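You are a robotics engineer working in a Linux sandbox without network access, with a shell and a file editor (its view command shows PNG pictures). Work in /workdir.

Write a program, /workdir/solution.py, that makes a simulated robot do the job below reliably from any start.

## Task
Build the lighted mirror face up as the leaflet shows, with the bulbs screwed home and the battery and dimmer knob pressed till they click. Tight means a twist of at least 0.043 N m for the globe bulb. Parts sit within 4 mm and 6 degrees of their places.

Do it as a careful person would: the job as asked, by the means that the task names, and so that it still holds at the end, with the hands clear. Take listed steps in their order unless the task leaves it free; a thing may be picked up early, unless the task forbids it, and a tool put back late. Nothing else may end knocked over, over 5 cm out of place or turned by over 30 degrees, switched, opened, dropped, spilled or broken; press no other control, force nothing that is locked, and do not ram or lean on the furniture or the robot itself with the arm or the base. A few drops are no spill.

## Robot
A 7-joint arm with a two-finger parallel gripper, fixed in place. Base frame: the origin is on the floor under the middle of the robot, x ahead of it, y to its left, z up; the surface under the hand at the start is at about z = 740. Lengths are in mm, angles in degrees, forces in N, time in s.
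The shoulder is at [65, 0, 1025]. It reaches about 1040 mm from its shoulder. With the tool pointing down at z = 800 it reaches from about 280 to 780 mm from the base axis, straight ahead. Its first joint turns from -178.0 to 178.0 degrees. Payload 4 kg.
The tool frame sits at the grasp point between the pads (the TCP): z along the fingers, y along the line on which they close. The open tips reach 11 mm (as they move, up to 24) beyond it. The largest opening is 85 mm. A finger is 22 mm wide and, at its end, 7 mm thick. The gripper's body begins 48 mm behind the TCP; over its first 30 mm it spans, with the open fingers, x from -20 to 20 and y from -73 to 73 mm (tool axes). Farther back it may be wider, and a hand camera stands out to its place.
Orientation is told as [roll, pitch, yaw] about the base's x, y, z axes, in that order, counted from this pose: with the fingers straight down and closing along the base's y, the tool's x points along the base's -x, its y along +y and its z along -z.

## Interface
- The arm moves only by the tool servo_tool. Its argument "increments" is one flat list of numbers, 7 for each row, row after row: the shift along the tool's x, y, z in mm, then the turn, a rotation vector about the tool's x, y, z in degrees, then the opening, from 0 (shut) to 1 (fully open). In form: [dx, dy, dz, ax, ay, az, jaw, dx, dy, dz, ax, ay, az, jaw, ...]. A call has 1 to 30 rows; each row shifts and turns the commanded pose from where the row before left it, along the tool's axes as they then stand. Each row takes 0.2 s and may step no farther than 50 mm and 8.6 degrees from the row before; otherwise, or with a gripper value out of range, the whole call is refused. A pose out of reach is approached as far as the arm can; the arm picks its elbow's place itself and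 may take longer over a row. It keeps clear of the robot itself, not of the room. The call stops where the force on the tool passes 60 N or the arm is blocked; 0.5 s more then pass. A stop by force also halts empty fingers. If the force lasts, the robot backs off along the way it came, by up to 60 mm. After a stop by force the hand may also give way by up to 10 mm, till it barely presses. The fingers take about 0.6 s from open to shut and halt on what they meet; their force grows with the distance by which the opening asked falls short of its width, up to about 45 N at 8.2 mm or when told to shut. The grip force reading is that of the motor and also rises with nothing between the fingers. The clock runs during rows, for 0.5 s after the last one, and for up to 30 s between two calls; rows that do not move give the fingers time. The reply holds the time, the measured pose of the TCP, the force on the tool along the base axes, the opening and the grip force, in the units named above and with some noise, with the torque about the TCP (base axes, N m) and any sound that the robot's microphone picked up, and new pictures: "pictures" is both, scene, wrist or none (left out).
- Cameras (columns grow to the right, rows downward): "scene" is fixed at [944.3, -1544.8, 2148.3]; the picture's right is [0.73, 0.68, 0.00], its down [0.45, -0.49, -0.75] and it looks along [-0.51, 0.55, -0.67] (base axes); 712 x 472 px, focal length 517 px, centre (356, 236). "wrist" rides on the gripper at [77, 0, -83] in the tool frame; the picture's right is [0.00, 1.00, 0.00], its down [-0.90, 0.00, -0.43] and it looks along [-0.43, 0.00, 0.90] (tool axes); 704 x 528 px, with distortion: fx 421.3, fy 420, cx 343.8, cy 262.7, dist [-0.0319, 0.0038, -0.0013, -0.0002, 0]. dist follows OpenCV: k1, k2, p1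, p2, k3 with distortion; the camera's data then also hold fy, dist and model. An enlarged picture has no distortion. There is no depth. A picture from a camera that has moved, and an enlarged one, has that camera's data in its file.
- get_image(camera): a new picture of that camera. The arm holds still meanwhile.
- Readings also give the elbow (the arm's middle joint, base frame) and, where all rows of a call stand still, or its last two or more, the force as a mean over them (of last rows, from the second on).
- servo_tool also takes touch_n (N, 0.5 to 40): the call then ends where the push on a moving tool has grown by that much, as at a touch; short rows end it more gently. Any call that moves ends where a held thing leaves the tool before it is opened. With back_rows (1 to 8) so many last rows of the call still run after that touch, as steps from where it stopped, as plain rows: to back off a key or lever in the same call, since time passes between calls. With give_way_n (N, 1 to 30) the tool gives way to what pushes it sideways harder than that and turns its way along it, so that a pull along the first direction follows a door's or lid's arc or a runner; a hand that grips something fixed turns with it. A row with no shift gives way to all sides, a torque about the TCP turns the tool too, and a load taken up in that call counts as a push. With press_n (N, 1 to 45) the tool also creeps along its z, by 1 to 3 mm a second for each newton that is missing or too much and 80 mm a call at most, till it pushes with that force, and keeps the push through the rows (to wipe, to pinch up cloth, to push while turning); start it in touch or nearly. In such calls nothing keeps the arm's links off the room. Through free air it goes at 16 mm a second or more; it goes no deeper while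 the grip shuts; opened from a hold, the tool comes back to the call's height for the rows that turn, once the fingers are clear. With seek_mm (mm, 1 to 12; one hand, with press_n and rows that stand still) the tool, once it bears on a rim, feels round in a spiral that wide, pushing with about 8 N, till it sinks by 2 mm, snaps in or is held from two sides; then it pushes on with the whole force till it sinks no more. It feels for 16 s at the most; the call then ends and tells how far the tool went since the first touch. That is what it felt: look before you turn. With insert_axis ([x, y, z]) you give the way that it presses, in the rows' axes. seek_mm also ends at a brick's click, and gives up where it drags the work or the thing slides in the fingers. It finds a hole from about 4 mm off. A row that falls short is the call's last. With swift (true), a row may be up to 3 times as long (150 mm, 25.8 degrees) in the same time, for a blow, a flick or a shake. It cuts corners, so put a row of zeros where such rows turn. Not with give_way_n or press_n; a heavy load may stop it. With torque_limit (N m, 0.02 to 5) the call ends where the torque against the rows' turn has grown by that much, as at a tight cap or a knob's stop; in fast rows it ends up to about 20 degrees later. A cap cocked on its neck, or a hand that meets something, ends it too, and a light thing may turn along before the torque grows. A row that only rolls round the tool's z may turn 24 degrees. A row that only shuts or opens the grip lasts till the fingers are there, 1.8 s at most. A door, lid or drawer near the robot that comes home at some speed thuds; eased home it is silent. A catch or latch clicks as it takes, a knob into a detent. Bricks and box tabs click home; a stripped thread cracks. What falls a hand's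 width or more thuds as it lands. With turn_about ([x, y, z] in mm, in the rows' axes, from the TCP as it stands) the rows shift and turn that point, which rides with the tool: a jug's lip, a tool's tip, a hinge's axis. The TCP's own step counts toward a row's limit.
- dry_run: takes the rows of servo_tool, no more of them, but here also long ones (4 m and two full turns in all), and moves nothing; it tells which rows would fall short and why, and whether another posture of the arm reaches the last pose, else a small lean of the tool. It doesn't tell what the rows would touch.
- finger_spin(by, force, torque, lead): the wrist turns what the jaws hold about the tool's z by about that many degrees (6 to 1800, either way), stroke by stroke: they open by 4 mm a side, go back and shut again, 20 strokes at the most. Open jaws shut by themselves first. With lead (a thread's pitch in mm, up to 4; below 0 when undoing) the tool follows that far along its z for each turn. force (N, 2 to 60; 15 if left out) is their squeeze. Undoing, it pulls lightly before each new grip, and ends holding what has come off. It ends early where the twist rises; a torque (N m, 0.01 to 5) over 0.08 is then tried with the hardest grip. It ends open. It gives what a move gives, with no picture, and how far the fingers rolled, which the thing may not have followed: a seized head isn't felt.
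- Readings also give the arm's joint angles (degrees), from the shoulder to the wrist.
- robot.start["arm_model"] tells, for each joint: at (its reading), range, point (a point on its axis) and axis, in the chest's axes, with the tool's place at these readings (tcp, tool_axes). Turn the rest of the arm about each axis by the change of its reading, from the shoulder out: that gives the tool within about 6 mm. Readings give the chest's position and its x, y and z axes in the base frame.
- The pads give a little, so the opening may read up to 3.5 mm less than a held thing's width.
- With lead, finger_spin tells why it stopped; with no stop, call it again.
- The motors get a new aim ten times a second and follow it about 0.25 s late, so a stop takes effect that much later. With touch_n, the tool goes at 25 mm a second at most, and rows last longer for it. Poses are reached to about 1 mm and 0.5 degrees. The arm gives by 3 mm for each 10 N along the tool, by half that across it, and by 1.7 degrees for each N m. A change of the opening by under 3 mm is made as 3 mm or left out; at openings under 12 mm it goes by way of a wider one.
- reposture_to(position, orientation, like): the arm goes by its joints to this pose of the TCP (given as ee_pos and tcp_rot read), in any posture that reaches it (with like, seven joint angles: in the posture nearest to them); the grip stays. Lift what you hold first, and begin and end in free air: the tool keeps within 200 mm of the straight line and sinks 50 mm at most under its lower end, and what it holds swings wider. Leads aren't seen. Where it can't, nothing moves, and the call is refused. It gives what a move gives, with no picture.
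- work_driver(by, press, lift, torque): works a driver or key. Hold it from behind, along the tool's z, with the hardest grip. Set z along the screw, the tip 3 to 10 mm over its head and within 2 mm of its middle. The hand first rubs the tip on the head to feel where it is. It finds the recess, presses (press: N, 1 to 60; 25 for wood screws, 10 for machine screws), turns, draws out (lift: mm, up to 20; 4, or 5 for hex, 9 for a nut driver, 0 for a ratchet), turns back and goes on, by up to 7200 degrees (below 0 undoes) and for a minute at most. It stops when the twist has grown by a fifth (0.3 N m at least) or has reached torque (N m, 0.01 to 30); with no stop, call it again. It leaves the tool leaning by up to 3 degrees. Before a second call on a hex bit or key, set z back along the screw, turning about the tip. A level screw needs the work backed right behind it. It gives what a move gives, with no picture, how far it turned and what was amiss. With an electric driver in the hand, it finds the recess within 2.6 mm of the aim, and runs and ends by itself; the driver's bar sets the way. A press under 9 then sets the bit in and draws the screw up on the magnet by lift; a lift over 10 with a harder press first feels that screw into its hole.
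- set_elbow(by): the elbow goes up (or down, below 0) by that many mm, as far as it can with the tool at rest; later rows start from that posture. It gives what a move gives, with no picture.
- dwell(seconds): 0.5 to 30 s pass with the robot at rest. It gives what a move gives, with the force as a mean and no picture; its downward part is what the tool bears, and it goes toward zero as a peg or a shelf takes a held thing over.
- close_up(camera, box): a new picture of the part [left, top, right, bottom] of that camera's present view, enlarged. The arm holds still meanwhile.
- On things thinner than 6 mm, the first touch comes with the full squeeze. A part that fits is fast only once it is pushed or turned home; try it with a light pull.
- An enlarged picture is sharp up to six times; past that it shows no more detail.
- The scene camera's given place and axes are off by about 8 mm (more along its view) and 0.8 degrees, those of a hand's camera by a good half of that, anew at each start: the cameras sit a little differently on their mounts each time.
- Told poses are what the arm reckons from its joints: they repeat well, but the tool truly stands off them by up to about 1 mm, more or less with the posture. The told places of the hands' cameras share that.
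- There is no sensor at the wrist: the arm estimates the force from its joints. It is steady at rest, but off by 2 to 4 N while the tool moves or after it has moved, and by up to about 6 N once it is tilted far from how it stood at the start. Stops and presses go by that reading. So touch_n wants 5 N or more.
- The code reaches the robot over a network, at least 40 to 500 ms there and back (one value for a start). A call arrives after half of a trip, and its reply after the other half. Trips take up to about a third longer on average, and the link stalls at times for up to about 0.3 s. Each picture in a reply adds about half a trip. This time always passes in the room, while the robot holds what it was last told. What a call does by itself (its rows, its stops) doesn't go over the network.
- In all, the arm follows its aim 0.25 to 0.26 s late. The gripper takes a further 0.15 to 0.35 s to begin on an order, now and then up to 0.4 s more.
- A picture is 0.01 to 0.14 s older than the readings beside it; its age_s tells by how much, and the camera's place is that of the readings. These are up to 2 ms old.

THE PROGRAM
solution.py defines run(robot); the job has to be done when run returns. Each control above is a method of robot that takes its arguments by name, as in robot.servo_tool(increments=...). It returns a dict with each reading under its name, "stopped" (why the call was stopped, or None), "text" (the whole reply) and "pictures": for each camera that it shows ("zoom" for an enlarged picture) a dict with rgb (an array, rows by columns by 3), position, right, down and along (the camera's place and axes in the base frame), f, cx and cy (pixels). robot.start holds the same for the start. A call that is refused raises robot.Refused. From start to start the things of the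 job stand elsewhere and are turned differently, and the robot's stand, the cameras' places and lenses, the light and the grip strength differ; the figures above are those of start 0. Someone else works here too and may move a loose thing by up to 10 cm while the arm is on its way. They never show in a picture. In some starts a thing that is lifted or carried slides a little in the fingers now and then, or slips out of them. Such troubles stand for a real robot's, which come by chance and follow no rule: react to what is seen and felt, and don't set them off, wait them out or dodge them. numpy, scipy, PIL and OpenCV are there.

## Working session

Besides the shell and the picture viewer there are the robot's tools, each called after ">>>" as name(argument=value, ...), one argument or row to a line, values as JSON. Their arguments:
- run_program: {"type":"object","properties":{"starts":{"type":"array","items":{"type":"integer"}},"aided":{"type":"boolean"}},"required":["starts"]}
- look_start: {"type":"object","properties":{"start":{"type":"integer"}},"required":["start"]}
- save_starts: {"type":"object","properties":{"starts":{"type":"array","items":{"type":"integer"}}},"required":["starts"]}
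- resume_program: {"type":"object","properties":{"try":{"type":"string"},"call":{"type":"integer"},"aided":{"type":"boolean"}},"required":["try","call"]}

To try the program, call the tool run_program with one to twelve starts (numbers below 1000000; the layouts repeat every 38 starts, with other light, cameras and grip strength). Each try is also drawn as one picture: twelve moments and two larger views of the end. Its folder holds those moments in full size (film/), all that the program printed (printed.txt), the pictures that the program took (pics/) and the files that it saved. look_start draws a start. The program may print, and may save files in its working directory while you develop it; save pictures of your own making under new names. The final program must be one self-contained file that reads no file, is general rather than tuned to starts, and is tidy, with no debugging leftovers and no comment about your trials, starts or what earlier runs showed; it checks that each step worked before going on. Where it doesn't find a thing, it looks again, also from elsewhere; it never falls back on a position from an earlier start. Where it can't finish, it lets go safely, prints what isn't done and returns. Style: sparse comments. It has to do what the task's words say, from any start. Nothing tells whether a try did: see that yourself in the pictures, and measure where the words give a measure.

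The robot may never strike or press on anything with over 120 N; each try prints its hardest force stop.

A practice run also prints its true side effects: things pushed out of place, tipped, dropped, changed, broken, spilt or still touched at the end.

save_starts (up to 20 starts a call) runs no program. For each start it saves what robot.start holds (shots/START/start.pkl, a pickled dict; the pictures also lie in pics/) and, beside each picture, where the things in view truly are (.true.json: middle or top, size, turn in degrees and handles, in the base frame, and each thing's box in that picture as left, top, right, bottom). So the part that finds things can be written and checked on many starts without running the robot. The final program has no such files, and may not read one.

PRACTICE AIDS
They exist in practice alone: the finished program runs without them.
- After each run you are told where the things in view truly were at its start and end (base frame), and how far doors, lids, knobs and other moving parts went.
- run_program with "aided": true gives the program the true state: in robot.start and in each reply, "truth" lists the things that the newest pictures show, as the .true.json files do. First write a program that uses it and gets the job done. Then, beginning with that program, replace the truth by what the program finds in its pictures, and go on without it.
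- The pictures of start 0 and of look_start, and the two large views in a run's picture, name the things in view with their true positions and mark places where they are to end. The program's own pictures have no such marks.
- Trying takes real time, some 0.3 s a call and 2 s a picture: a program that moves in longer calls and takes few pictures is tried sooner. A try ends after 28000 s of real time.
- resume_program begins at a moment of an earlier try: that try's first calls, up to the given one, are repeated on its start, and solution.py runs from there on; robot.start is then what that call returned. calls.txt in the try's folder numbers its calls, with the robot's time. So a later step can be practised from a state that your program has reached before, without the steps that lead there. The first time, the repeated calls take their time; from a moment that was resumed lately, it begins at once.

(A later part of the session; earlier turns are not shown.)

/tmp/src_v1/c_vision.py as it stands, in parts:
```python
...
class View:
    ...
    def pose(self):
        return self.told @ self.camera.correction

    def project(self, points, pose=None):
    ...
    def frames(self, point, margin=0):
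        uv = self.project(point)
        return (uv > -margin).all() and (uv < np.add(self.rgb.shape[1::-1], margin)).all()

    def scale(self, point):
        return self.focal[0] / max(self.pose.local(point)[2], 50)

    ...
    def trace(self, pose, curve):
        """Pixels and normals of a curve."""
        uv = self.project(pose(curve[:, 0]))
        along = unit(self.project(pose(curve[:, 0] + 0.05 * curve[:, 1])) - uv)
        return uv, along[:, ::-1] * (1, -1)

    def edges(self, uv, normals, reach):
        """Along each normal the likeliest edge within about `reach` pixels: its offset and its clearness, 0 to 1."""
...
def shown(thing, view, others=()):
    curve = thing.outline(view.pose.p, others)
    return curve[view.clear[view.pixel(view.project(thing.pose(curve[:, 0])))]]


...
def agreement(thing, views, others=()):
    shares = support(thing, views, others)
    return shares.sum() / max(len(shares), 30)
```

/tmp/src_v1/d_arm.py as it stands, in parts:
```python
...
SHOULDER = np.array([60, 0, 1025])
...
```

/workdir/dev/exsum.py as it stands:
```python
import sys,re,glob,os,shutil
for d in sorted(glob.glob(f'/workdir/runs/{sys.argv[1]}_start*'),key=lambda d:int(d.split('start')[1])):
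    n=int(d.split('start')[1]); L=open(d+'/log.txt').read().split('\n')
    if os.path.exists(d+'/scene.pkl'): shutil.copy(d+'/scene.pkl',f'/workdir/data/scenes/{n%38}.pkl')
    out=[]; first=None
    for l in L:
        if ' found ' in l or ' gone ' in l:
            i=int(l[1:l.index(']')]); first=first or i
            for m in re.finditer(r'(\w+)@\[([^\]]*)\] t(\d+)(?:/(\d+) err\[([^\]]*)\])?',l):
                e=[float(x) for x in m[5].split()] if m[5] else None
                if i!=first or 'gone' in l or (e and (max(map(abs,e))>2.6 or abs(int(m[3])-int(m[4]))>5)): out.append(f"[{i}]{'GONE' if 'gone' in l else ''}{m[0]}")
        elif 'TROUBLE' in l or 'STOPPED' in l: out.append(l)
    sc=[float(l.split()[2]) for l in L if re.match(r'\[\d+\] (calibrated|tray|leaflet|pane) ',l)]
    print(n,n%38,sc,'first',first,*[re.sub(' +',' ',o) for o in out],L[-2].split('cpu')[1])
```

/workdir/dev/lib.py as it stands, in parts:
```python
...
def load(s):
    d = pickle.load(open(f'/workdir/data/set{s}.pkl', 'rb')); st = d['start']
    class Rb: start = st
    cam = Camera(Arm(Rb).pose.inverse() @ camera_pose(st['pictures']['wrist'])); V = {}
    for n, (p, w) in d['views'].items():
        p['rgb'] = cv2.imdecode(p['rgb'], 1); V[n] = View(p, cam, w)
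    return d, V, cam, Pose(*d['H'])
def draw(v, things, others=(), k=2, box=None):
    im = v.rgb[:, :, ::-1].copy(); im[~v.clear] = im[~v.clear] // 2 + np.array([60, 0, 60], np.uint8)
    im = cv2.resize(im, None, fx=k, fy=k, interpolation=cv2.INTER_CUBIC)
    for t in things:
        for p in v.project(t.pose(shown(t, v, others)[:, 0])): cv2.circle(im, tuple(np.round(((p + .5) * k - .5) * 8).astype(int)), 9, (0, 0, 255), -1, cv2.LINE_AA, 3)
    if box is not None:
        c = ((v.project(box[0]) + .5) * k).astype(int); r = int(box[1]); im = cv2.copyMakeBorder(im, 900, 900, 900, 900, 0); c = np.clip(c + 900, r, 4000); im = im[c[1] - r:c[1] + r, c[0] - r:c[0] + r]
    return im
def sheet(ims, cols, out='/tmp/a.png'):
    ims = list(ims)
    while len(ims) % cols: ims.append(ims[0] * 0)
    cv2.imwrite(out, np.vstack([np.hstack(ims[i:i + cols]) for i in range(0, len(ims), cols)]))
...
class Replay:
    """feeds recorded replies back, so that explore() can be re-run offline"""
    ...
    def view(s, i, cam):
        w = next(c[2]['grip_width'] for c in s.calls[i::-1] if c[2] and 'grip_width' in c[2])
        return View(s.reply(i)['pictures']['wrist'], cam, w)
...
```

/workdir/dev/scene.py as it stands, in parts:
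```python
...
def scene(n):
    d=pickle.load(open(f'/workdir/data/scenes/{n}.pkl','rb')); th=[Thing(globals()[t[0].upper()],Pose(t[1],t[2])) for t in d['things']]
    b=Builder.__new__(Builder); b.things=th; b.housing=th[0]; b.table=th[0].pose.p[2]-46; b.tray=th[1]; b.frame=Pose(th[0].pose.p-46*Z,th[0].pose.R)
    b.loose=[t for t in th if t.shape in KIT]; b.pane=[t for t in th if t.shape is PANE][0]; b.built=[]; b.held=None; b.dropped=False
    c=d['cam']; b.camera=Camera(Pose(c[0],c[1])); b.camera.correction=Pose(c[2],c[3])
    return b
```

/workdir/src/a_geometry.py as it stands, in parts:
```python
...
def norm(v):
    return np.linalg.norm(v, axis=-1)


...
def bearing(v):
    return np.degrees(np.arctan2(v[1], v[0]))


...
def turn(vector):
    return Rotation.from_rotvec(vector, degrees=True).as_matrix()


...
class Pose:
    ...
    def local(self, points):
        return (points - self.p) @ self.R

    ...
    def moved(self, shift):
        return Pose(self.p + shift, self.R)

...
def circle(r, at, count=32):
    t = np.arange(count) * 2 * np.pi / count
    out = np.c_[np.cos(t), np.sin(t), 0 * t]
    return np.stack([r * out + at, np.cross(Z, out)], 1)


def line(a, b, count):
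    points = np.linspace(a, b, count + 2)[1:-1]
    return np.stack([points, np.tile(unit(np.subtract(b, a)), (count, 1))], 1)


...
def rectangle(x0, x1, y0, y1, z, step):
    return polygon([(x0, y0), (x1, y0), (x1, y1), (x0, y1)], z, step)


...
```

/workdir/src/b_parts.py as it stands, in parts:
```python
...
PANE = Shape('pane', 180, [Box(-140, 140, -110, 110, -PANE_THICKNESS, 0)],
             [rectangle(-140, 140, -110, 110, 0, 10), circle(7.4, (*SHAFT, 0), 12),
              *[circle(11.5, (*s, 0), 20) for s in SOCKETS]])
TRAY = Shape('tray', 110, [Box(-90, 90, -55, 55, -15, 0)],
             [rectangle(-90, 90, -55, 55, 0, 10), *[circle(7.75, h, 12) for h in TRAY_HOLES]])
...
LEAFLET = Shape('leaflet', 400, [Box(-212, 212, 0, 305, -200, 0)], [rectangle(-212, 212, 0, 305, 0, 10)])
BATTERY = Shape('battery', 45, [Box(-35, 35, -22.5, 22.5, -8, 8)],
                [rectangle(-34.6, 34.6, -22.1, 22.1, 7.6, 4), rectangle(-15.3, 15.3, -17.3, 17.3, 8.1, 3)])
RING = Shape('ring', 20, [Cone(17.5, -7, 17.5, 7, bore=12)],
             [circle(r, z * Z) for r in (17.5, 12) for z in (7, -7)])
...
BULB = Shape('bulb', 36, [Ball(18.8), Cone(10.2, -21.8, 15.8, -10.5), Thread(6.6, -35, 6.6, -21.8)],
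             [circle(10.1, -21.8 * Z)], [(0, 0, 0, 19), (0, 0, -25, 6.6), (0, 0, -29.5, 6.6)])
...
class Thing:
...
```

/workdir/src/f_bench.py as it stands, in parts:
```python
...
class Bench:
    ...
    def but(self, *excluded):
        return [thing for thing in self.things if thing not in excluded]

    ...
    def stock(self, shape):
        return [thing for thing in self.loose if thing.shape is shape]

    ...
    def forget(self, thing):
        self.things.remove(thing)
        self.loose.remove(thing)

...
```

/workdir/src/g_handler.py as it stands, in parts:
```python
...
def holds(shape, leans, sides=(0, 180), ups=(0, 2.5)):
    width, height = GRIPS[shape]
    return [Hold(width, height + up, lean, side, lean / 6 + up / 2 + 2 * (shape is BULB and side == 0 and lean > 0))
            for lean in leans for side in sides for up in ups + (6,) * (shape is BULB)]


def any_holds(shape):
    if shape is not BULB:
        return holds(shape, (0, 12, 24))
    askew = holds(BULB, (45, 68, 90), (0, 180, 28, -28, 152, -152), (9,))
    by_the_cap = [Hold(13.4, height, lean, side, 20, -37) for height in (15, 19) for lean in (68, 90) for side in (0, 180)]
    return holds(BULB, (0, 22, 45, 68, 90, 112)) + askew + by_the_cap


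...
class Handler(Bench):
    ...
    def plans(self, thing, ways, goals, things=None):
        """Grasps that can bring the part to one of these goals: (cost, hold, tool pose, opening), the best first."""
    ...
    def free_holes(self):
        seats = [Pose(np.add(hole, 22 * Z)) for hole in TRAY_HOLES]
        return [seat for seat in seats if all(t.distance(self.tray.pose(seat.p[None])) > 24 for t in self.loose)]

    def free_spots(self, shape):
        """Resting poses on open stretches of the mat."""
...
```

>>> run_program(
  starts=[63,64,65,66,67,68,69,70,72,73,75],
  aided=true,
)

```text
start 63: the program ran to its end; ended at 61 s after 57 calls; force stops 0; side effects: none; picture: runs/029_start63/film.png
truly, at the start (base frame, mm): mirror housing middle [459.0, 493.0, 777.0], turned -46.0 degrees; mirror pane middle [235.0, 686.0, 771.0], turned -46.0 degrees; trim ring middle [510.0, 284.0, 753.0], turned 93.0 degrees; trim ring middle [586.0, 263.0, 753.0], turned -46.0 degrees; trim ring middle [668.0, 181.0, 753.0], turned -161.0 degrees; trim ring middle [443.0, 209.0, 747.0], turned 145.0 degrees; trim ring middle [523.0, 195.0, 753.0], turned 32.0 degrees; trim ring middle [585.0, 167.0, 753.0], turned -46.0 degrees; battery pack middle [336.0, 414.0, 754.0], turned -53.0 degrees; globe bulb middle [430.0, 315.0, 762.0], turned 176.0 degrees; globe bulb middle [638.0, 310.0, 775.0], turned -46.0 degrees; globe bulb middle [687.0, 260.0, 775.0], turned -46.0 degrees; globe bulb middle [639.0, 409.0, 775.0], turned -46.0 degrees; globe bulb middle [688.0, 359.0, 775.0], turned -46.0 degrees; globe bulb middle [623.0, 209.0, 762.0], turned -15.0 degrees; black dimmer knob middle [179.0, 486.0, 748.0], turned -35.0 degrees
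truly, at the end (base frame, mm): mirror housing middle [459.0, 493.0, 777.0], turned -46.0 degrees; mirror pane middle [235.0, 686.0, 771.0], turned -46.0 degrees; trim ring middle [510.0, 284.0, 753.0], turned 93.0 degrees; trim ring middle [586.0, 263.0, 753.0], turned -46.0 degrees; trim ring middle [668.0, 181.0, 753.0], turned -161.0 degrees; trim ring middle [443.0, 209.0, 747.0], turned 145.0 degrees; trim ring middle [523.0, 195.0, 753.0], turned 32.0 degrees; trim ring middle [585.0, 167.0, 753.0], turned -46.0 degrees; battery pack middle [336.0, 414.0, 754.0], turned -53.0 degrees; globe bulb middle [430.0, 315.0, 762.0], turned 176.0 degrees; globe bulb middle [638.0, 310.0, 775.0], turned -46.0 degrees; globe bulb middle [687.0, 260.0, 775.0], turned -46.0 degrees; globe bulb middle [639.0, 409.0, 775.0], turned -46.0 degrees; globe bulb middle [688.0, 359.0, 775.0], turned -46.0 degrees; globe bulb middle [623.0, 209.0, 762.0], turned -15.0 degrees; project board middle [434.0, 468.0, 755.0], turned -46.0 degrees
None [0, 0, 0, 0] 60.5

start 64: the program ran to its end; ended at 42 s after 36 calls; force stops 0; side effects: none; picture: runs/029_start64/film.png
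truly, at the start (base frame, mm): mirror housing middle [400.0, 612.0, 777.0], turned -45.0 degrees; mirror pane middle [174.0, 803.0, 771.0], turned -45.0 degrees; trim ring middle [413.0, 311.0, 747.0], turned 32.0 degrees; trim ring middle [491.0, 419.0, 753.0], turned -3.0 degrees; trim ring middle [625.0, 303.0, 753.0], turned 134.0 degrees; trim ring middle [577.0, 223.0, 753.0], turned 129.0 degrees; trim ring middle [482.0, 326.0, 753.0], turned -57.0 degrees; trim ring middle [506.0, 259.0, 753.0], turned 74.0 degrees; battery pack middle [166.0, 596.0, 754.0], turned -71.0 degrees; globe bulb middle [531.0, 482.0, 775.0], turned -45.0 degrees; globe bulb middle [581.0, 432.0, 775.0], turned -45.0 degrees; globe bulb middle [589.0, 355.0, 762.0], turned 79.0 degrees; globe bulb middle [754.0, 405.0, 762.0], turned -46.0 degrees; globe bulb middle [630.0, 482.0, 775.0], turned -45.0 degrees; globe bulb middle [689.0, 383.0, 762.0], turned 20.0 degrees; black dimmer knob middle [286.0, 479.0, 754.0], turned 60.0 degrees
truly, at the end (base frame, mm): mirror housing middle [400.0, 612.0, 777.0], turned -45.0 degrees; mirror pane middle [174.0, 803.0, 771.0], turned -45.0 degrees; trim ring middle [413.0, 311.0, 747.0], turned 32.0 degrees; trim ring middle [491.0, 419.0, 753.0], turned -3.0 degrees; trim ring middle [625.0, 303.0, 753.0], turned 134.0 degrees; trim ring middle [577.0, 223.0, 753.0], turned 129.0 degrees; trim ring middle [482.0, 326.0, 753.0], turned -57.0 degrees; trim ring middle [506.0, 259.0, 753.0], turned 74.0 degrees; battery pack middle [166.0, 596.0, 754.0], turned -71.0 degrees; globe bulb middle [531.0, 482.0, 775.0], turned -45.0 degrees; globe bulb middle [581.0, 432.0, 775.0], turned -45.0 degrees; globe bulb middle [589.0, 355.0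, 762.0], turned 79.0 degrees; globe bulb middle [754.0, 405.0, 762.0], turned -46.0 degrees; globe bulb middle [630.0, 482.0, 775.0], turned -45.0 degrees; globe bulb middle [689.0, 383.0, 762.0], turned 20.0 degrees; black dimmer knob middle [286.0, 479.0, 754.0], turned 60.0 degrees
None [0, 0, 0, 0] 41.2

start 65: the program ran to its end; ended at 38 s after 36 calls; force stops 0; side effects: none; picture: runs/029_start65/film.png
truly, at the start (base frame, mm): mirror housing middle [420.0, 521.0, 777.0], turned -45.0 degrees; mirror pane middle [194.0, 712.0, 771.0], turned -45.0 degrees; trim ring middle [186.0, 474.0, 750.0], turned 103.0 degrees; trim ring middle [549.0, 292.0, 753.0], turned -45.0 degrees; trim ring middle [599.0, 218.0, 753.0], turned 128.0 degrees; trim ring middle [486.0, 314.0, 753.0], turned 20.0 degrees; trim ring middle [501.0, 244.0, 753.0], turned -45.0 degrees; trim ring middle [533.0, 188.0, 753.0], turned 37.0 degrees; battery pack middle [308.0, 401.0, 754.0], turned -88.0 degrees; globe bulb middle [373.0, 275.0, 756.0], turned 161.0 degrees; globe bulb middle [600.0, 341.0, 775.0], turned -45.0 degrees; globe bulb middle [671.0, 231.0, 762.0], turned -33.0 degrees; globe bulb middle [600.0, 440.0, 775.0], turned -45.0 degrees; globe bulb middle [650.0, 390.0, 775.0], turned -45.0 degrees; globe bulb middle [778.0, 279.0, 762.0], turned -151.0 degrees; black dimmer knob middle [266.0, 489.0, 754.0], turned 126.0 degrees
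truly, at the end (base frame, mm): mirror housing middle [420.0, 521.0, 777.0], turned -45.0 degrees; mirror pane middle [194.0, 712.0, 771.0], turned -45.0 degrees; trim ring middle [186.0, 474.0, 750.0], turned 103.0 degrees; trim ring middle [549.0, 292.0, 753.0], turned -45.0 degrees; trim ring middle [599.0, 218.0, 753.0], turned 128.0 degrees; trim ring middle [486.0, 314.0, 753.0], turned 20.0 degrees; trim ring middle [501.0, 244.0, 753.0], turned -45.0 degrees; trim ring middle [533.0, 188.0, 753.0], turned 37.0 degrees; battery pack middle [308.0, 401.0, 754.0], turned -88.0 degrees; globe bulb middle [373.0, 275.0, 756.0], turned 161.0 degrees; globe bulb middle [600.0, 341.0, 775.0], turned -45.0 degrees; globe bulb middle [671.0, 231.0, 762.0], turned -33.0 degrees; globe bulb middle [600.0, 440.0, 775.0], turned -45.0 degrees; globe bulb middle [650.0, 390.0, 775.0], turned -45.0 degrees; globe bulb middle [778.0, 279.0, 762.0], turned -151.0 degrees; project board middle [395.0, 496.0, 755.0], turned -45.0 degrees
None [0, 0, 0, 0] 37.8

start 66: the program ran to its end; ended at 45 s after 36 calls; force stops 0; side effects: none; picture: runs/029_start66/film.png
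truly, at the start (base frame, mm): mirror housing middle [259.0, 542.0, 777.0], turned -45.0 degrees; mirror pane middle [33.0, 733.0, 771.0], turned -45.0 degrees; trim ring middle [299.0, 225.0, 751.0], turned -58.0 degrees; trim ring middle [459.0, 221.0, 753.0], turned -147.0 degrees; trim ring middle [421.0, 180.0, 753.0], turned -35.0 degrees; trim ring middle [269.0, 299.0, 753.0], turned 177.0 degrees; trim ring middle [362.0, 291.0, 753.0], turned -118.0 degrees; trim ring middle [418.0, 257.0, 753.0], turned 126.0 degrees; battery pack middle [97.0, 497.0, 754.0], turned 113.0 degrees; globe bulb middle [142.0, 399.0, 761.0], turned -134.0 degrees; globe bulb middle [439.0, 361.0, 775.0], turned -45.0 degrees; globe bulb middle [501.0, 265.0, 762.0], turned -137.0 degrees; globe bulb middle [596.0, 443.0, 756.0], turned -19.0 degrees; globe bulb middle [511.0, 439.0, 766.0], turned 34.0 degrees; globe bulb middle [573.0, 340.0, 762.0], turned -114.0 degrees; project board middle [234.0, 517.0, 755.0], turned -45.0 degrees
truly, at the end (base frame, mm): mirror housing middle [259.0, 542.0, 777.0], turned -45.0 degrees; mirror pane middle [33.0, 733.0, 771.0], turned -45.0 degrees; trim ring middle [299.0, 225.0, 751.0], turned -58.0 degrees; trim ring middle [459.0, 221.0, 753.0], turned -147.0 degrees; trim ring middle [421.0, 180.0, 753.0], turned -35.0 degrees; trim ring middle [269.0, 299.0, 753.0], turned 177.0 degrees; trim ring middle [362.0, 291.0, 753.0], turned -118.0 degrees; trim ring middle [418.0, 257.0, 753.0], turned 126.0 degrees; battery pack middle [97.0, 497.0, 754.0], turned 113.0 degrees; globe bulb middle [142.0, 399.0, 761.0], turned -134.0 degrees; globe bulb middle [439.0, 361.0, 775.0], turned -45.0 degrees; globe bulb middle [501.0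, 265.0, 762.0], turned -137.0 degrees; globe bulb middle [596.0, 443.0, 756.0], turned -19.0 degrees; globe bulb middle [511.0, 439.0, 766.0], turned 34.0 degrees; globe bulb middle [573.0, 340.0, 762.0], turned -114.0 degrees; project board middle [234.0, 517.0, 755.0], turned -45.0 degrees
None [0, 0, 0, 0] 44.0

start 67: the program ran to its end; ended at 46 s after 36 calls; force stops 0; side effects: none; picture: runs/029_start67/film.png
truly, at the start (base frame, mm): mirror housing middle [436.0, 436.0, 777.0], turned -45.0 degrees; mirror pane middle [209.0, 626.0, 771.0], turned -45.0 degrees; trim ring middle [517.0, 255.0, 753.0], turned -45.0 degrees; trim ring middle [544.0, 102.0, 753.0], turned 163.0 degrees; trim ring middle [613.0, 159.0, 753.0], turned -45.0 degrees; trim ring middle [434.0, 201.0, 753.0], turned -85.0 degrees; trim ring middle [491.0, 135.0, 753.0], turned 159.0 degrees; trim ring middle [588.0, 57.0, 753.0], turned 94.0 degrees; battery pack middle [235.0, 412.0, 754.0], turned -131.0 degrees; globe bulb middle [566.0, 305.0, 775.0], turned -45.0 degrees; globe bulb middle [616.0, 255.0, 775.0], turned -45.0 degrees; globe bulb middle [665.0, 206.0, 775.0], turned -45.0 degrees; globe bulb middle [738.0, 182.0, 762.0], turned -47.0 degrees; globe bulb middle [782.0, 283.0, 756.0], turned -111.0 degrees; globe bulb middle [715.0, 255.0, 775.0], turned -45.0 degrees; black dimmer knob middle [416.0, 275.0, 754.0], turned 37.0 degrees
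truly, at the end (base frame, mm): mirror housing middle [436.0, 436.0, 777.0], turned -45.0 degrees; mirror pane middle [209.0, 626.0, 771.0], turned -45.0 degrees; trim ring middle [517.0, 255.0, 753.0], turned -45.0 degrees; trim ring middle [544.0, 102.0, 753.0], turned 163.0 degrees; trim ring middle [613.0, 159.0, 753.0], turned -45.0 degrees; trim ring middle [434.0, 201.0, 753.0], turned -85.0 degrees; trim ring middle [491.0, 135.0, 753.0], turned 159.0 degrees; trim ring middle [588.0, 57.0, 753.0], turned 94.0 degrees; battery pack middle [235.0, 412.0, 754.0], turned -131.0 degrees; globe bulb middle [566.0, 305.0, 775.0], turned -45.0 degrees; globe bulb middle [616.0, 255.0, 775.0], turned -45.0 degrees; globe bulb middle [665.0, 206.0, 775.0], turned -45.0 degrees; globe bulb middle [738.0, 182.0, 762.0], turned -47.0 degrees; globe bulb middle [782.0, 283.0, 756.0], turned -111.0 degrees; globe bulb middle [715.0, 255.0, 775.0], turned -45.0 degrees; black dimmer knob middle [416.0, 275.0, 754.0], turned 37.0 degrees
None [0, 0, 0, 0] 45.3

start 68: the program ran to its end; ended at 77 s after 66 calls; force stops 0; side effects: none; picture: runs/029_start68/film.png
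truly, at the start (base frame, mm): mirror housing middle [330.0, 542.0, 777.0], turned -45.0 degrees; mirror pane middle [103.0, 733.0, 771.0], turned -45.0 degrees; trim ring middle [377.0, 337.0, 753.0], turned -43.0 degrees; trim ring middle [459.0, 313.0, 753.0], turned -45.0 degrees; trim ring middle [489.0, 263.0, 753.0], turned 152.0 degrees; trim ring middle [247.0, 436.0, 753.0], turned 159.0 degrees; trim ring middle [438.0, 211.0, 753.0], turned -166.0 degrees; trim ring middle [475.0, 158.0, 753.0], turned 32.0 degrees; battery pack middle [166.0, 473.0, 754.0], turned -1.0 degrees; globe bulb middle [268.0, 290.0, 755.0], turned -167.0 degrees; globe bulb middle [510.0, 361.0, 775.0], turned -45.0 degrees; globe bulb middle [538.0, 220.0, 762.0], turned -97.0 degrees; globe bulb middle [603.0, 545.0, 756.0], turned -94.0 degrees; globe bulb middle [656.0, 347.0, 762.0], turned 8.0 degrees; globe bulb middle [412.0, 280.0, 762.0], turned -27.0 degrees; black dimmer knob middle [86.0, 551.0, 754.0], turned -17.0 degrees
truly, at the end (base frame, mm): mirror housing middle [330.0, 542.0, 777.0], turned -45.0 degrees; mirror pane middle [103.0, 733.0, 771.0], turned -45.0 degrees; trim ring middle [377.0, 337.0, 753.0], turned -43.0 degrees; trim ring middle [459.0, 313.0, 753.0], turned -45.0 degrees; trim ring middle [489.0, 263.0, 753.0], turned 152.0 degrees; trim ring middle [247.0, 436.0, 753.0], turned 159.0 degrees; trim ring middle [438.0, 211.0, 753.0], turned -166.0 degrees; trim ring middle [475.0, 158.0, 753.0], turned 32.0 degrees; battery pack middle [166.0, 473.0, 754.0], turned -1.0 degrees; globe bulb middle [268.0, 290.0, 755.0], turned -167.0 degrees; globe bulb middle [510.0, 361.0, 775.0], turned -45.0 degrees; globe bulb middle [538.0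, 220.0, 762.0], turned -97.0 degrees; globe bulb middle [603.0, 545.0, 756.0], turned -94.0 degrees; globe bulb middle [656.0, 347.0, 762.0], turned 8.0 degrees; globe bulb middle [412.0, 280.0, 762.0], turned -27.0 degrees; black dimmer knob middle [86.0, 551.0, 754.0], turned -17.0 degrees
None [0, 0, 0, 0] 76.8

start 69: the program ran to its end; ended at 40 s after 36 calls; force stops 0; side effects: none; picture: runs/029_start69/film.png
truly, at the start (base frame, mm): mirror housing middle [294.0, 436.0, 777.0], turned -45.0 degrees; mirror pane middle [68.0, 626.0, 771.0], turned -45.0 degrees; trim ring middle [377.0, 65.0, 747.0], turned -153.0 degrees; trim ring middle [397.0, 224.0, 753.0], turned -121.0 degrees; trim ring middle [459.0, 177.0, 753.0], turned 130.0 degrees; trim ring middle [293.0, 167.0, 752.0], turned 158.0 degrees; trim ring middle [463.0, 70.0, 753.0], turned 0.0 degrees; trim ring middle [424.0, 111.0, 753.0], turned -45.0 degrees; battery pack middle [225.0, 293.0, 754.0], turned 170.0 degrees; globe bulb middle [425.0, 305.0, 775.0], turned -45.0 degrees; globe bulb middle [474.0, 255.0, 775.0], turned -45.0 degrees; globe bulb middle [611.0, 236.0, 766.0], turned -75.0 degrees; globe bulb middle [632.0, 300.0, 756.0], turned -87.0 degrees; globe bulb middle [520.0, 396.0, 756.0], turned 66.0 degrees; globe bulb middle [364.0, 160.0, 762.0], turned 116.0 degrees; black dimmer knob middle [118.0, 415.0, 754.0], turned 135.0 degrees
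truly, at the end (base frame, mm): mirror housing middle [294.0, 436.0, 777.0], turned -45.0 degrees; mirror pane middle [68.0, 626.0, 771.0], turned -45.0 degrees; trim ring middle [377.0, 65.0, 747.0], turned -153.0 degrees; trim ring middle [397.0, 224.0, 753.0], turned -121.0 degrees; trim ring middle [459.0, 177.0, 753.0], turned 130.0 degrees; trim ring middle [293.0, 167.0, 752.0], turned 158.0 degrees; trim ring middle [463.0, 70.0, 753.0], turned 0.0 degrees; trim ring middle [424.0, 111.0, 753.0], turned -45.0 degrees; battery pack middle [225.0, 293.0, 754.0], turned 170.0 degrees; globe bulb middle [425.0, 305.0, 775.0], turned -45.0 degrees; globe bulb middle [474.0, 255.0, 775.0], turned -45.0 degrees; globe bulb middle [611.0, 236.0, 766.0], turned -75.0 degrees; globe bulb middle [632.0, 300.0, 756.0], turned -87.0 degrees; globe bulb middle [520.0, 396.0, 756.0], turned 66.0 degrees; globe bulb middle [364.0, 160.0, 762.0], turned 116.0 degrees; mirror leaflet middle [503.0, 583.0, 873.0], turned -46.0 degrees
None [0, 0, 0, 0] 39.5

start 70: the program ran to its end; ended at 38 s after 36 calls; force stops 0; side effects: none; picture: runs/029_start70/film.png
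truly, at the start (base frame, mm): mirror housing middle [259.0, 471.0, 777.0], turned -45.0 degrees; mirror pane middle [33.0, 662.0, 771.0], turned -45.0 degrees; trim ring middle [340.0, 310.0, 753.0], turned 14.0 degrees; trim ring middle [388.0, 243.0, 753.0], turned -45.0 degrees; trim ring middle [436.0, 194.0, 753.0], turned -45.0 degrees; trim ring middle [331.0, 112.0, 747.0], turned -111.0 degrees; trim ring middle [313.0, 227.0, 753.0], turned -166.0 degrees; trim ring middle [388.0, 146.0, 753.0], turned -45.0 degrees; battery pack middle [172.0, 305.0, 754.0], turned -7.0 degrees; globe bulb middle [390.0, 340.0, 775.0], turned -45.0 degrees; globe bulb middle [439.0, 291.0, 775.0], turned -45.0 degrees; globe bulb middle [502.0, 205.0, 762.0], turned -133.0 degrees; globe bulb middle [580.0, 394.0, 756.0], turned 96.0 degrees; globe bulb middle [489.0, 340.0, 775.0], turned -45.0 degrees; globe bulb middle [538.0, 291.0, 775.0], turned -45.0 degrees; project board middle [234.0, 446.0, 755.0], turned -45.0 degrees
truly, at the end (base frame, mm): mirror housing middle [259.0, 471.0, 777.0], turned -45.0 degrees; mirror pane middle [33.0, 662.0, 771.0], turned -45.0 degrees; trim ring middle [340.0, 310.0, 753.0], turned 14.0 degrees; trim ring middle [388.0, 243.0, 753.0], turned -45.0 degrees; trim ring middle [436.0, 194.0, 753.0], turned -45.0 degrees; trim ring middle [331.0, 112.0, 747.0], turned -111.0 degrees; trim ring middle [313.0, 227.0, 753.0], turned -166.0 degrees; trim ring middle [388.0, 146.0, 753.0], turned -45.0 degrees; battery pack middle [172.0, 305.0, 754.0], turned -7.0 degrees; globe bulb middle [390.0, 340.0, 775.0], turned -45.0 degrees; globe bulb middle [439.0, 291.0, 775.0], turned -45.0 degrees; globe bulb middle [502.0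, 205.0, 762.0], turned -133.0 degrees; globe bulb middle [580.0, 394.0, 756.0], turned 96.0 degrees; globe bulb middle [489.0, 340.0, 775.0], turned -45.0 degrees; globe bulb middle [538.0, 291.0, 775.0], turned -45.0 degrees; project board middle [234.0, 446.0, 755.0], turned -45.0 degrees
None [0, 0, 0, 0] 37.7

start 72: the program ran to its end; ended at 39 s after 36 calls; force stops 0; side effects: none; picture: runs/029_start72/film.png
truly, at the start (base frame, mm): mirror housing middle [471.0, 471.0, 777.0], turned -45.0 degrees; mirror pane middle [245.0, 662.0, 771.0], turned -45.0 degrees; trim ring middle [511.0, 239.0, 753.0], turned 140.0 degrees; trim ring middle [600.0, 243.0, 753.0], turned -45.0 degrees; trim ring middle [648.0, 194.0, 753.0], turned -45.0 degrees; trim ring middle [608.0, 61.0, 751.0], turned 169.0 degrees; trim ring middle [552.0, 194.0, 753.0], turned -45.0 degrees; trim ring middle [600.0, 146.0, 753.0], turned -45.0 degrees; battery pack middle [275.0, 381.0, 752.0], turned -34.0 degrees; globe bulb middle [685.0, 133.0, 762.0], turned -140.0 degrees; globe bulb middle [651.0, 291.0, 775.0], turned -45.0 degrees; globe bulb middle [701.0, 241.0, 775.0], turned -45.0 degrees; globe bulb middle [651.0, 390.0, 775.0], turned -45.0 degrees; globe bulb middle [701.0, 340.0, 775.0], turned -45.0 degrees; globe bulb middle [797.0, 279.0, 762.0], turned 21.0 degrees; black dimmer knob middle [225.0, 503.0, 754.0], turned -53.0 degrees
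truly, at the end (base frame, mm): mirror housing middle [471.0, 471.0, 777.0], turned -45.0 degrees; mirror pane middle [245.0, 662.0, 771.0], turned -45.0 degrees; trim ring middle [511.0, 239.0, 753.0], turned 140.0 degrees; trim ring middle [600.0, 243.0, 753.0], turned -45.0 degrees; trim ring middle [648.0, 194.0, 753.0], turned -45.0 degrees; trim ring middle [608.0, 61.0, 751.0], turned 169.0 degrees; trim ring middle [552.0, 194.0, 753.0], turned -45.0 degrees; trim ring middle [600.0, 146.0, 753.0], turned -45.0 degrees; battery pack middle [275.0, 381.0, 752.0], turned -34.0 degrees; globe bulb middle [685.0, 133.0, 762.0], turned -140.0 degrees; globe bulb middle [651.0, 291.0, 775.0], turned -45.0 degrees; globe bulb middle [701.0, 241.0, 775.0], turned -45.0 degrees; globe bulb middle [651.0, 390.0, 775.0], turned -45.0 degrees; globe bulb middle [701.0, 340.0, 775.0], turned -45.0 degrees; globe bulb middle [797.0, 279.0, 762.0], turned 21.0 degrees; black dimmer knob middle [225.0, 503.0, 754.0], turned -53.0 degrees
None [0, 0, 0, 0] 38.8

start 73: the program ran to its end; ended at 46 s after 36 calls; force stops 0; side effects: none; picture: runs/029_start73/film.png
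truly, at the start (base frame, mm): mirror housing middle [283.0, 450.0, 777.0], turned -46.0 degrees; mirror pane middle [61.0, 646.0, 771.0], turned -46.0 degrees; trim ring middle [376.0, 269.0, 753.0], turned 167.0 degrees; trim ring middle [407.0, 218.0, 753.0], turned -46.0 degrees; trim ring middle [454.0, 169.0, 753.0], turned -46.0 degrees; trim ring middle [304.0, 248.0, 753.0], turned 30.0 degrees; trim ring middle [358.0, 171.0, 753.0], turned -46.0 degrees; trim ring middle [405.0, 122.0, 753.0], turned -46.0 degrees; battery pack middle [190.0, 268.0, 753.0], turned -77.0 degrees; globe bulb middle [411.0, 316.0, 775.0], turned -46.0 degrees; globe bulb middle [525.0, 405.0, 756.0], turned 33.0 degrees; globe bulb middle [565.0, 220.0, 766.0], turned -118.0 degrees; globe bulb middle [635.0, 229.0, 762.0], turned -122.0 degrees; globe bulb middle [492.0, 115.0, 762.0], turned 4.0 degrees; globe bulb middle [572.0, 362.0, 756.0], turned 37.0 degrees; black dimmer knob middle [257.0, 273.0, 754.0], turned 152.0 degrees
truly, at the end (base frame, mm): mirror housing middle [283.0, 450.0, 777.0], turned -46.0 degrees; mirror pane middle [61.0, 646.0, 771.0], turned -46.0 degrees; trim ring middle [376.0, 269.0, 753.0], turned 167.0 degrees; trim ring middle [407.0, 218.0, 753.0], turned -46.0 degrees; trim ring middle [454.0, 169.0, 753.0], turned -46.0 degrees; trim ring middle [304.0, 248.0, 753.0], turned 30.0 degrees; trim ring middle [358.0, 171.0, 753.0], turned -46.0 degrees; trim ring middle [405.0, 122.0, 753.0], turned -46.0 degrees; battery pack middle [190.0, 268.0, 753.0], turned -77.0 degrees; globe bulb middle [411.0, 316.0, 775.0], turned -46.0 degrees; globe bulb middle [525.0, 405.0, 756.0], turned 33.0 degrees; globe bulb middle [565.0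, 220.0, 766.0], turned -118.0 degrees; globe bulb middle [635.0, 229.0, 762.0], turned -122.0 degrees; globe bulb middle [492.0, 115.0, 762.0], turned 4.0 degrees; globe bulb middle [572.0, 362.0, 756.0], turned 37.0 degrees; black dimmer knob middle [257.0, 273.0, 754.0], turned 152.0 degrees
None [0, 0, 0, 0] 45.2

start 75: the program ran to its end; ended at 37 s after 36 calls; force stops 0; side effects: none; picture: runs/029_start75/film.png
truly, at the start (base frame, mm): mirror housing middle [365.0, 436.0, 777.0], turned -45.0 degrees; mirror pane middle [139.0, 626.0, 771.0], turned -45.0 degrees; trim ring middle [363.0, 154.0, 750.0], turned -111.0 degrees; trim ring middle [494.0, 207.0, 753.0], turned -45.0 degrees; trim ring middle [575.0, 146.0, 753.0], turned -25.0 degrees; trim ring middle [348.0, 260.0, 753.0], turned -18.0 degrees; trim ring middle [488.0, 126.0, 753.0], turned 91.0 degrees; trim ring middle [521.0, 67.0, 753.0], turned -161.0 degrees; battery pack middle [260.0, 296.0, 754.0], turned 172.0 degrees; globe bulb middle [400.0, 211.0, 762.0], turned -17.0 degrees; globe bulb middle [472.0, 259.0, 762.0], turned 68.0 degrees; globe bulb middle [595.0, 206.0, 775.0], turned -45.0 degrees; globe bulb middle [739.0, 312.0, 756.0], turned 26.0 degrees; globe bulb middle [439.0, 190.0, 762.0], turned 98.0 degrees; globe bulb middle [692.0, 329.0, 756.0], turned -93.0 degrees; project board middle [340.0, 411.0, 755.0], turned -45.0 degrees
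truly, at the end (base frame, mm): mirror housing middle [365.0, 436.0, 777.0], turned -45.0 degrees; mirror pane middle [139.0, 626.0, 771.0], turned -45.0 degrees; trim ring middle [363.0, 154.0, 750.0], turned -111.0 degrees; trim ring middle [494.0, 207.0, 753.0], turned -45.0 degrees; trim ring middle [575.0, 146.0, 753.0], turned -25.0 degrees; trim ring middle [348.0, 260.0, 753.0], turned -18.0 degrees; trim ring middle [488.0, 126.0, 753.0], turned 91.0 degrees; trim ring middle [521.0, 67.0, 753.0], turned -161.0 degrees; battery pack middle [260.0, 296.0, 754.0], turned 172.0 degrees; globe bulb middle [400.0, 211.0, 762.0], turned -17.0 degrees; globe bulb middle [472.0, 259.0, 762.0], turned 68.0 degrees; globe bulb middle [595.0, 206.0, 775.0], turned -45.0 degrees; globe bulb middle [739.0, 312.0, 756.0], turned 26.0 degrees; globe bulb middle [439.0, 190.0, 762.0], turned 98.0 degrees; globe bulb middle [692.0, 329.0, 756.0], turned -93.0 degrees; project board middle [340.0, 411.0, 755.0], turned -45.0 degrees
None [0, 0, 0, 0] 36.8
```

```bash
cd /workdir; python dev/exsum.py 028; python dev/exsum.py 029; ls data/scenes | wc -l
```

```text
50 12 [0.74, 0.49, 0.64, 0.75] first 36  27.66
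51 13 [0.71, 0.67, 0.65, 0.73] first 36  30.43
52 14 [0.72, 0.6, 0.86, 0.72] first 36  30.83
53 15 [0.75, 0.62, 0.87, 0.81] first 36  32.95
54 16 [0.72, 0.64, 0.62, 0.68] first 36 [51]bulb@[238 173 49] t60/68 err[ 5.6 -3.9 28.5]  34.47
55 17 [0.77, 0.55, 0.7, 0.75] first 36  30.85
56 18 [0.69, 0.44, 0.64, 0.68] first 36  32.46
57 19 [0.74, 0.47, 0.91, 0.78] first 36  31.07
58 20 [0.77, 0.57, 0.79, 0.79] first 36  28.76
59 21 [0.75, 0.61, 0.63, 0.79] first 57  31.46
61 23 [0.78, 0.59, 0.87, 0.79] first 36  30.71
62 24 [0.75, 0.58, 0.61, 0.79] first 36  30.12
63 25 [0.74, 0.4, 0.45, 0.88, 0.78] first 57  35.78
64 26 [0.68, 0.57, 0.78, 0.7] first 36  32.41
65 27 [0.76, 0.54, 0.76, 0.79] first 36  30.17
66 28 [0.72, 0.75, 0.88, 0.76] first 36  32.5
67 29 [0.73, 0.5, 0.89, 0.78] first 36  31.13
68 30 [0.73, 0.66, 0.78, 0.72] first 66  33.96
69 31 [0.69, 0.63, 0.81, 0.73] first 36  31.26
70 32 [0.77, 0.49, 0.84, 0.8] first 36  29.15
72 34 [0.73, 0.48, 0.7, 0.74] first 36  29.75
73 35 [0.66, 0.71, 0.8, 0.7] first 36  31.33
75 37 [0.71, 0.66, 0.67, 0.62] first 36 [36]bulb@[309 161 18] t75/68 err[-1.4 -0.7 0.8]  29.19
38
```

```bash
cd /workdir; cat > /tmp/t16.py <<'EOF'
exec(open('/workdir/dev/scene.py').read())
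out=[]
for n in range(int(sys.argv[1]),38,2):
    b=scene(n); b.tray.pose=Pose((*b.tray.pose.p[:2],b.table+21),turn(bearing(b.tray.pose.R[:,0])*Z)); b.things[2].pose=b.tray.pose
    for t in b.stock(RING)+b.stock(BATTERY): b.forget(t)
    for t in b.stock(BULB):
        if t.pose.R[2,2]>.98: b.forget(t)
    before=list(b.things); seated=Thing(PANE,b.housing.pose.moved(3*Z)); after=[*b.but(b.pane),seated]
    holes=[b.tray.pose@h for h in b.free_holes()]
    for t in b.stock(BULB):
        r=[]
        for things in (after,before):
            things=[x for x in things if x.shape is not BULB]
            r.append(len(b.plans(t,holds(BULB,(20,32,44),sides=(180,)),holes,things))>0)
            r.append(r[-1] or len(b.plans(t,any_holds(BULB),b.free_spots(BULB),things))>0)
            if r[-1]: break
        code='T' if r[0] else 'S' if r[1] else 'B' if r[3] else 'X'
        out.append((n,b.frame.local(t.pose.p),t.pose.R[:,2]@b.frame.R,code,norm((t.pose.p-SHOULDER)[:2]),b.frame.local(b.things[3].pose.p)))
        if code in 'BX': print(n,code,b.told(t),'dir',round(bearing(-out[-1][2])),'r',round(out[-1][4]))
pickle.dump(out,open(f'/tmp/lying{sys.argv[1]}.pkl','wb'))
EOF
time (python /tmp/t16.py 0 & python /tmp/t16.py 1; wait)
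cat > /tmp/t17.py <<'EOF'
import pickle,numpy as np,cv2
L=pickle.load(open('/tmp/lying0.pkl','rb'))+pickle.load(open('/tmp/lying1.pkl','rb'))
k=1.6; im=np.full((800,1100,3),255,np.uint8); P=lambda u,v:(int((u+150)*k),int((260-v)*k))
for r,c in (((-125,-95),(125,95)),(0,0,0)),(((-140,-110),(140,110)),(150,150,150)),(((165,-20),(345,90)),(0,120,0)),(((-440,-185),(440,115)),(150,150,0)): cv2.rectangle(im,P(*r[0]),P(*r[1]),c)
for n,p,z,code,r,lf in L:
    c={'T':(0,160,0),'S':(200,120,0),'B':(0,150,255),'X':(0,0,255)}[code]
    cv2.circle(im,P(*p[:2]),int(19*k),c,1+(code in 'BX')); cv2.line(im,P(*p[:2]),P(*(p-35*z)[:2]),c,2); cv2.putText(im,str(n),P(p[0]-6,p[1]+4),0,.4,c)
    cv2.line(im,P(lf[0]+200,lf[1]),P(lf[0]+212,lf[1]),(0,0,0))
cv2.imwrite('/tmp/a.png',im); print([sum(l[3]==c for l in L) for c in 'TSBX'])
EOF
python /tmp/t17.py
```

```text
33 X bulb@[213 176  18] t70 dir -109 r 759
33 X bulb@[146  46  24] t96 dir 63 r 622
2 X bulb@[147 -64  25] t71 dir 122 r 509
20 X bulb@[153 137  19] t68 dir 167 r 614
24 X bulb@[299 212  16] t69 dir 129 r 889
24 B bulb@[157 -54  24] t69 dir 84 r 624
[67, 46, 1, 5]
real	0m50.005s
user	1m35.856s
sys	0m0.983s
```

View /tmp/a.png

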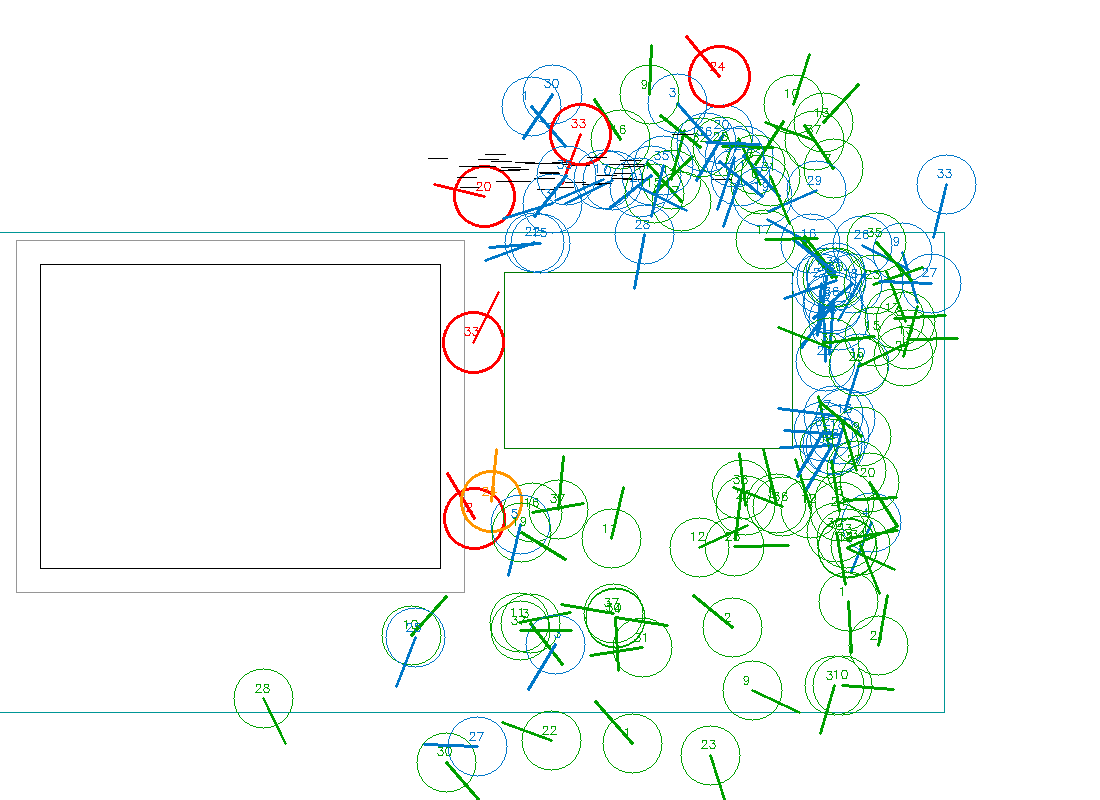

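```bash
cd /workdir; cat > /tmp/t18.py <<'EOF'
exec(open('/workdir/dev/scene.py').read())
ims=[]
for run,n,at in (('028_start58',20,(153,137,19)),('026_start33',33,(213,176,18)),('026_start33',33,(146,46,24)),('026_start2',2,(147,-64,25)),('027_start38',0,(255,35,21)),('027_start39',1,(255,35,21))):
    b=scene(n); r=Replay(run); p=b.frame(at); b.camera.doubt=.6
    vs=[r.view(i,b.camera) for i,c in enumerate(r.calls[:50]) if c[0]=='get_image']
    v=min(vs,key=lambda v:norm(v.project(p)-(352,200)))
    ims.append(draw(v,[t for t in b.things if t.shape in (BULB,LEAFLET)],b.things,k=2,box=(p,250)))
sheet(ims,3)
EOF
python /tmp/t18.py
```

```text
(no output)
```

View /tmp/a.png

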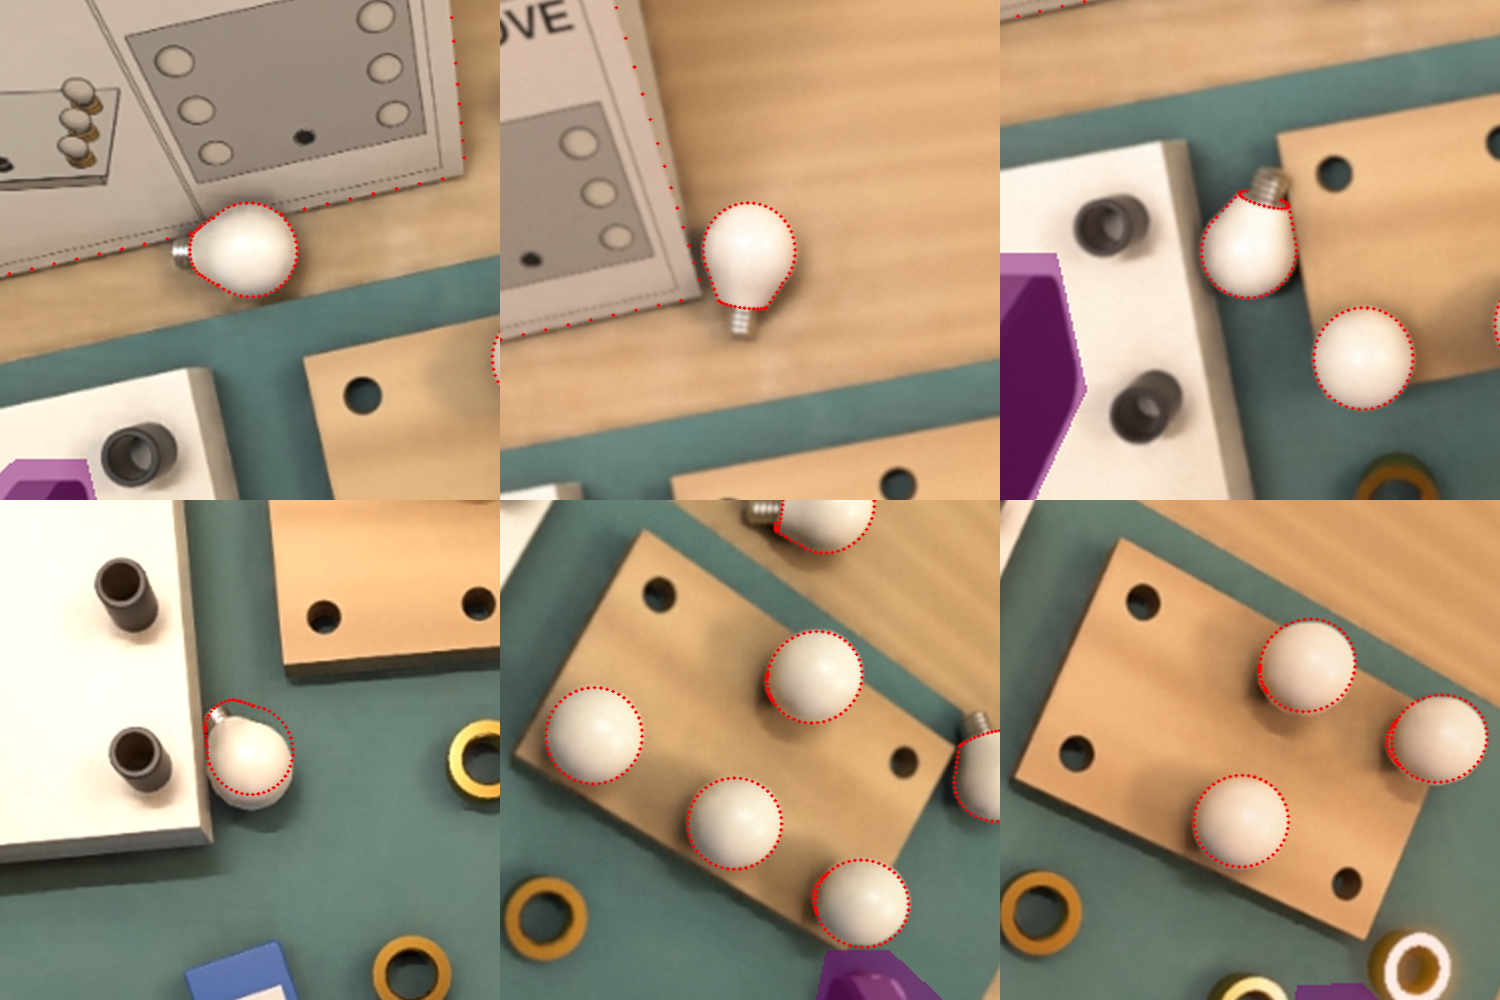

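```bash
cd /workdir; cat > /tmp/t19.py <<'EOF'
exec(open('/workdir/dev/scene.py').read())
b=scene(1); r=Replay('027_start39'); b.camera.doubt=.6
vs=[r.view(i,b.camera) for i,c in enumerate(r.calls[:48]) if c[0]=='get_image']
hint=b.frame@Pose((255,35,21)); vs=sorted(vs,key=lambda view:-len(shown(Thing(TRAY,hint),view)))[:6]
print(b.frame.local(b.tray.pose.p),[round(agreement(b.tray,[v],[b.housing]),2) for v in vs],[round(agreement(b.tray,[v],b.things),2) for v in vs])
sheet([draw(v,[b.tray],[b.housing],k=2,box=(hint.p,250)) for v in vs],3)
for run,n in (('027_start39',1),('029_start66',28),('029_start73',35)):
  b=scene(n); r=Replay(run); b.camera.doubt=.6
  vs=[r.view(i,b.camera) for i,c in enumerate(r.calls[:48]) if c[0]=='get_image']
  for nm,cv in (('front',line((-90,-55,0),(90,-55,0),30)),('back',line((-90,55,0),(90,55,0),30)),('left',line((-90,-55,0),(-90,55,0),20)),('right',line((90,-55,0),(90,55,0),20))):
    o=[]
    for v in vs:
        if not v.frames(b.tray.pose(cv[len(cv)//2,0])): continue
        uv,nr=v.trace(b.tray.pose,cv); off,cl=v.edges(uv,nr,3); s=np.sign(((uv-v.project(b.tray.pose.p))*nr).sum(1))
        o.append(round(float(np.median(off*s)/v.scale(b.tray.pose.p)),1))
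    print(n,nm,o)
EOF
python /tmp/t19.py; grep -h "tray" runs/027_start39/log.txt runs/027_start38/log.txt
```

```text
[254.49  35.97  21.01] [np.float64(0.22), np.float64(0.3), np.float64(0.51), np.float64(0.45), np.float64(0.55), np.float64(0.44)] [np.float64(0.3), np.float64(0.45), np.float64(0.74), np.float64(0.66), np.float64(0.81), np.float64(0.65)]
1 front [1.7, 1.5, 1.8, 1.9, 0.7, -0.8, -0.7, -0.1, 0.8, -0.2, 0.6, -0.0]
1 back [-2.1, -1.3, -2.1, 1.0, 1.3, 0.4, -0.7, 0.7, -0.4, 0.5]
1 left [0.4, -0.7, 0.4, -0.7, -0.4, -0.4, 0.8, 1.4, 1.2, 0.2, 1.0, 0.3, 1.3]
1 right [-1.4, 0.8, -1.6, 0.1, -1.0, -0.7, -0.5, -0.3, -0.5, -0.5]
28 front [0.0, -0.0, 1.8, 0.1, 0.0, -0.0, 0.2, 0.5, 0.4]
28 back [0.5, 0.8, 0.4, 0.3, -0.3, -0.2]
28 left [0.2, -0.2, -0.2, 0.4, 0.4, 0.7, 0.9, -0.1, 0.1]
28 right [0.3, 1.1, 1.0, 0.1, -0.2, 0.6, 0.5]
35 front [0.3, 0.4, -1.1, 0.5, 0.3, -0.0, -0.1, 0.3]
35 back [0.4, -0.1, 0.5, 0.5, 0.2]
35 left [0.3, -0.2, -0.3, 0.2, -0.1, -0.1, -2.0, 0.8, 0.6]
35 right [0.2, 1.4, 0.8, 0.4, 0.0, -0.0]
[36] tray 0.27 [254.4   36.68  20.19] [-0.4   0.68  0.69]
[42] tray 0.35 [254.12  37.24  21.11] [-0.77  0.44  0.12]
[48] TROUBLE explore the tray was not found
[85] tray 0.4 [254.19  36.21  20.71] [-1.07  0.58  0.3 ]
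[91] tray 0.49 [254.2   35.97  21.78] [-0.33  0.4   0.11]
[36] tray 0.34 [255.01  33.48  21.37] [ 1.13  0.17 -0.21]
[42] tray 0.35 [254.72  33.31  21.28] [0.92 0.16 0.04]
[48] TROUBLE explore the tray was not found
[85] tray 0.47 [254.61  34.33  21.73] [ 0.34  0.17 -0.01]
```

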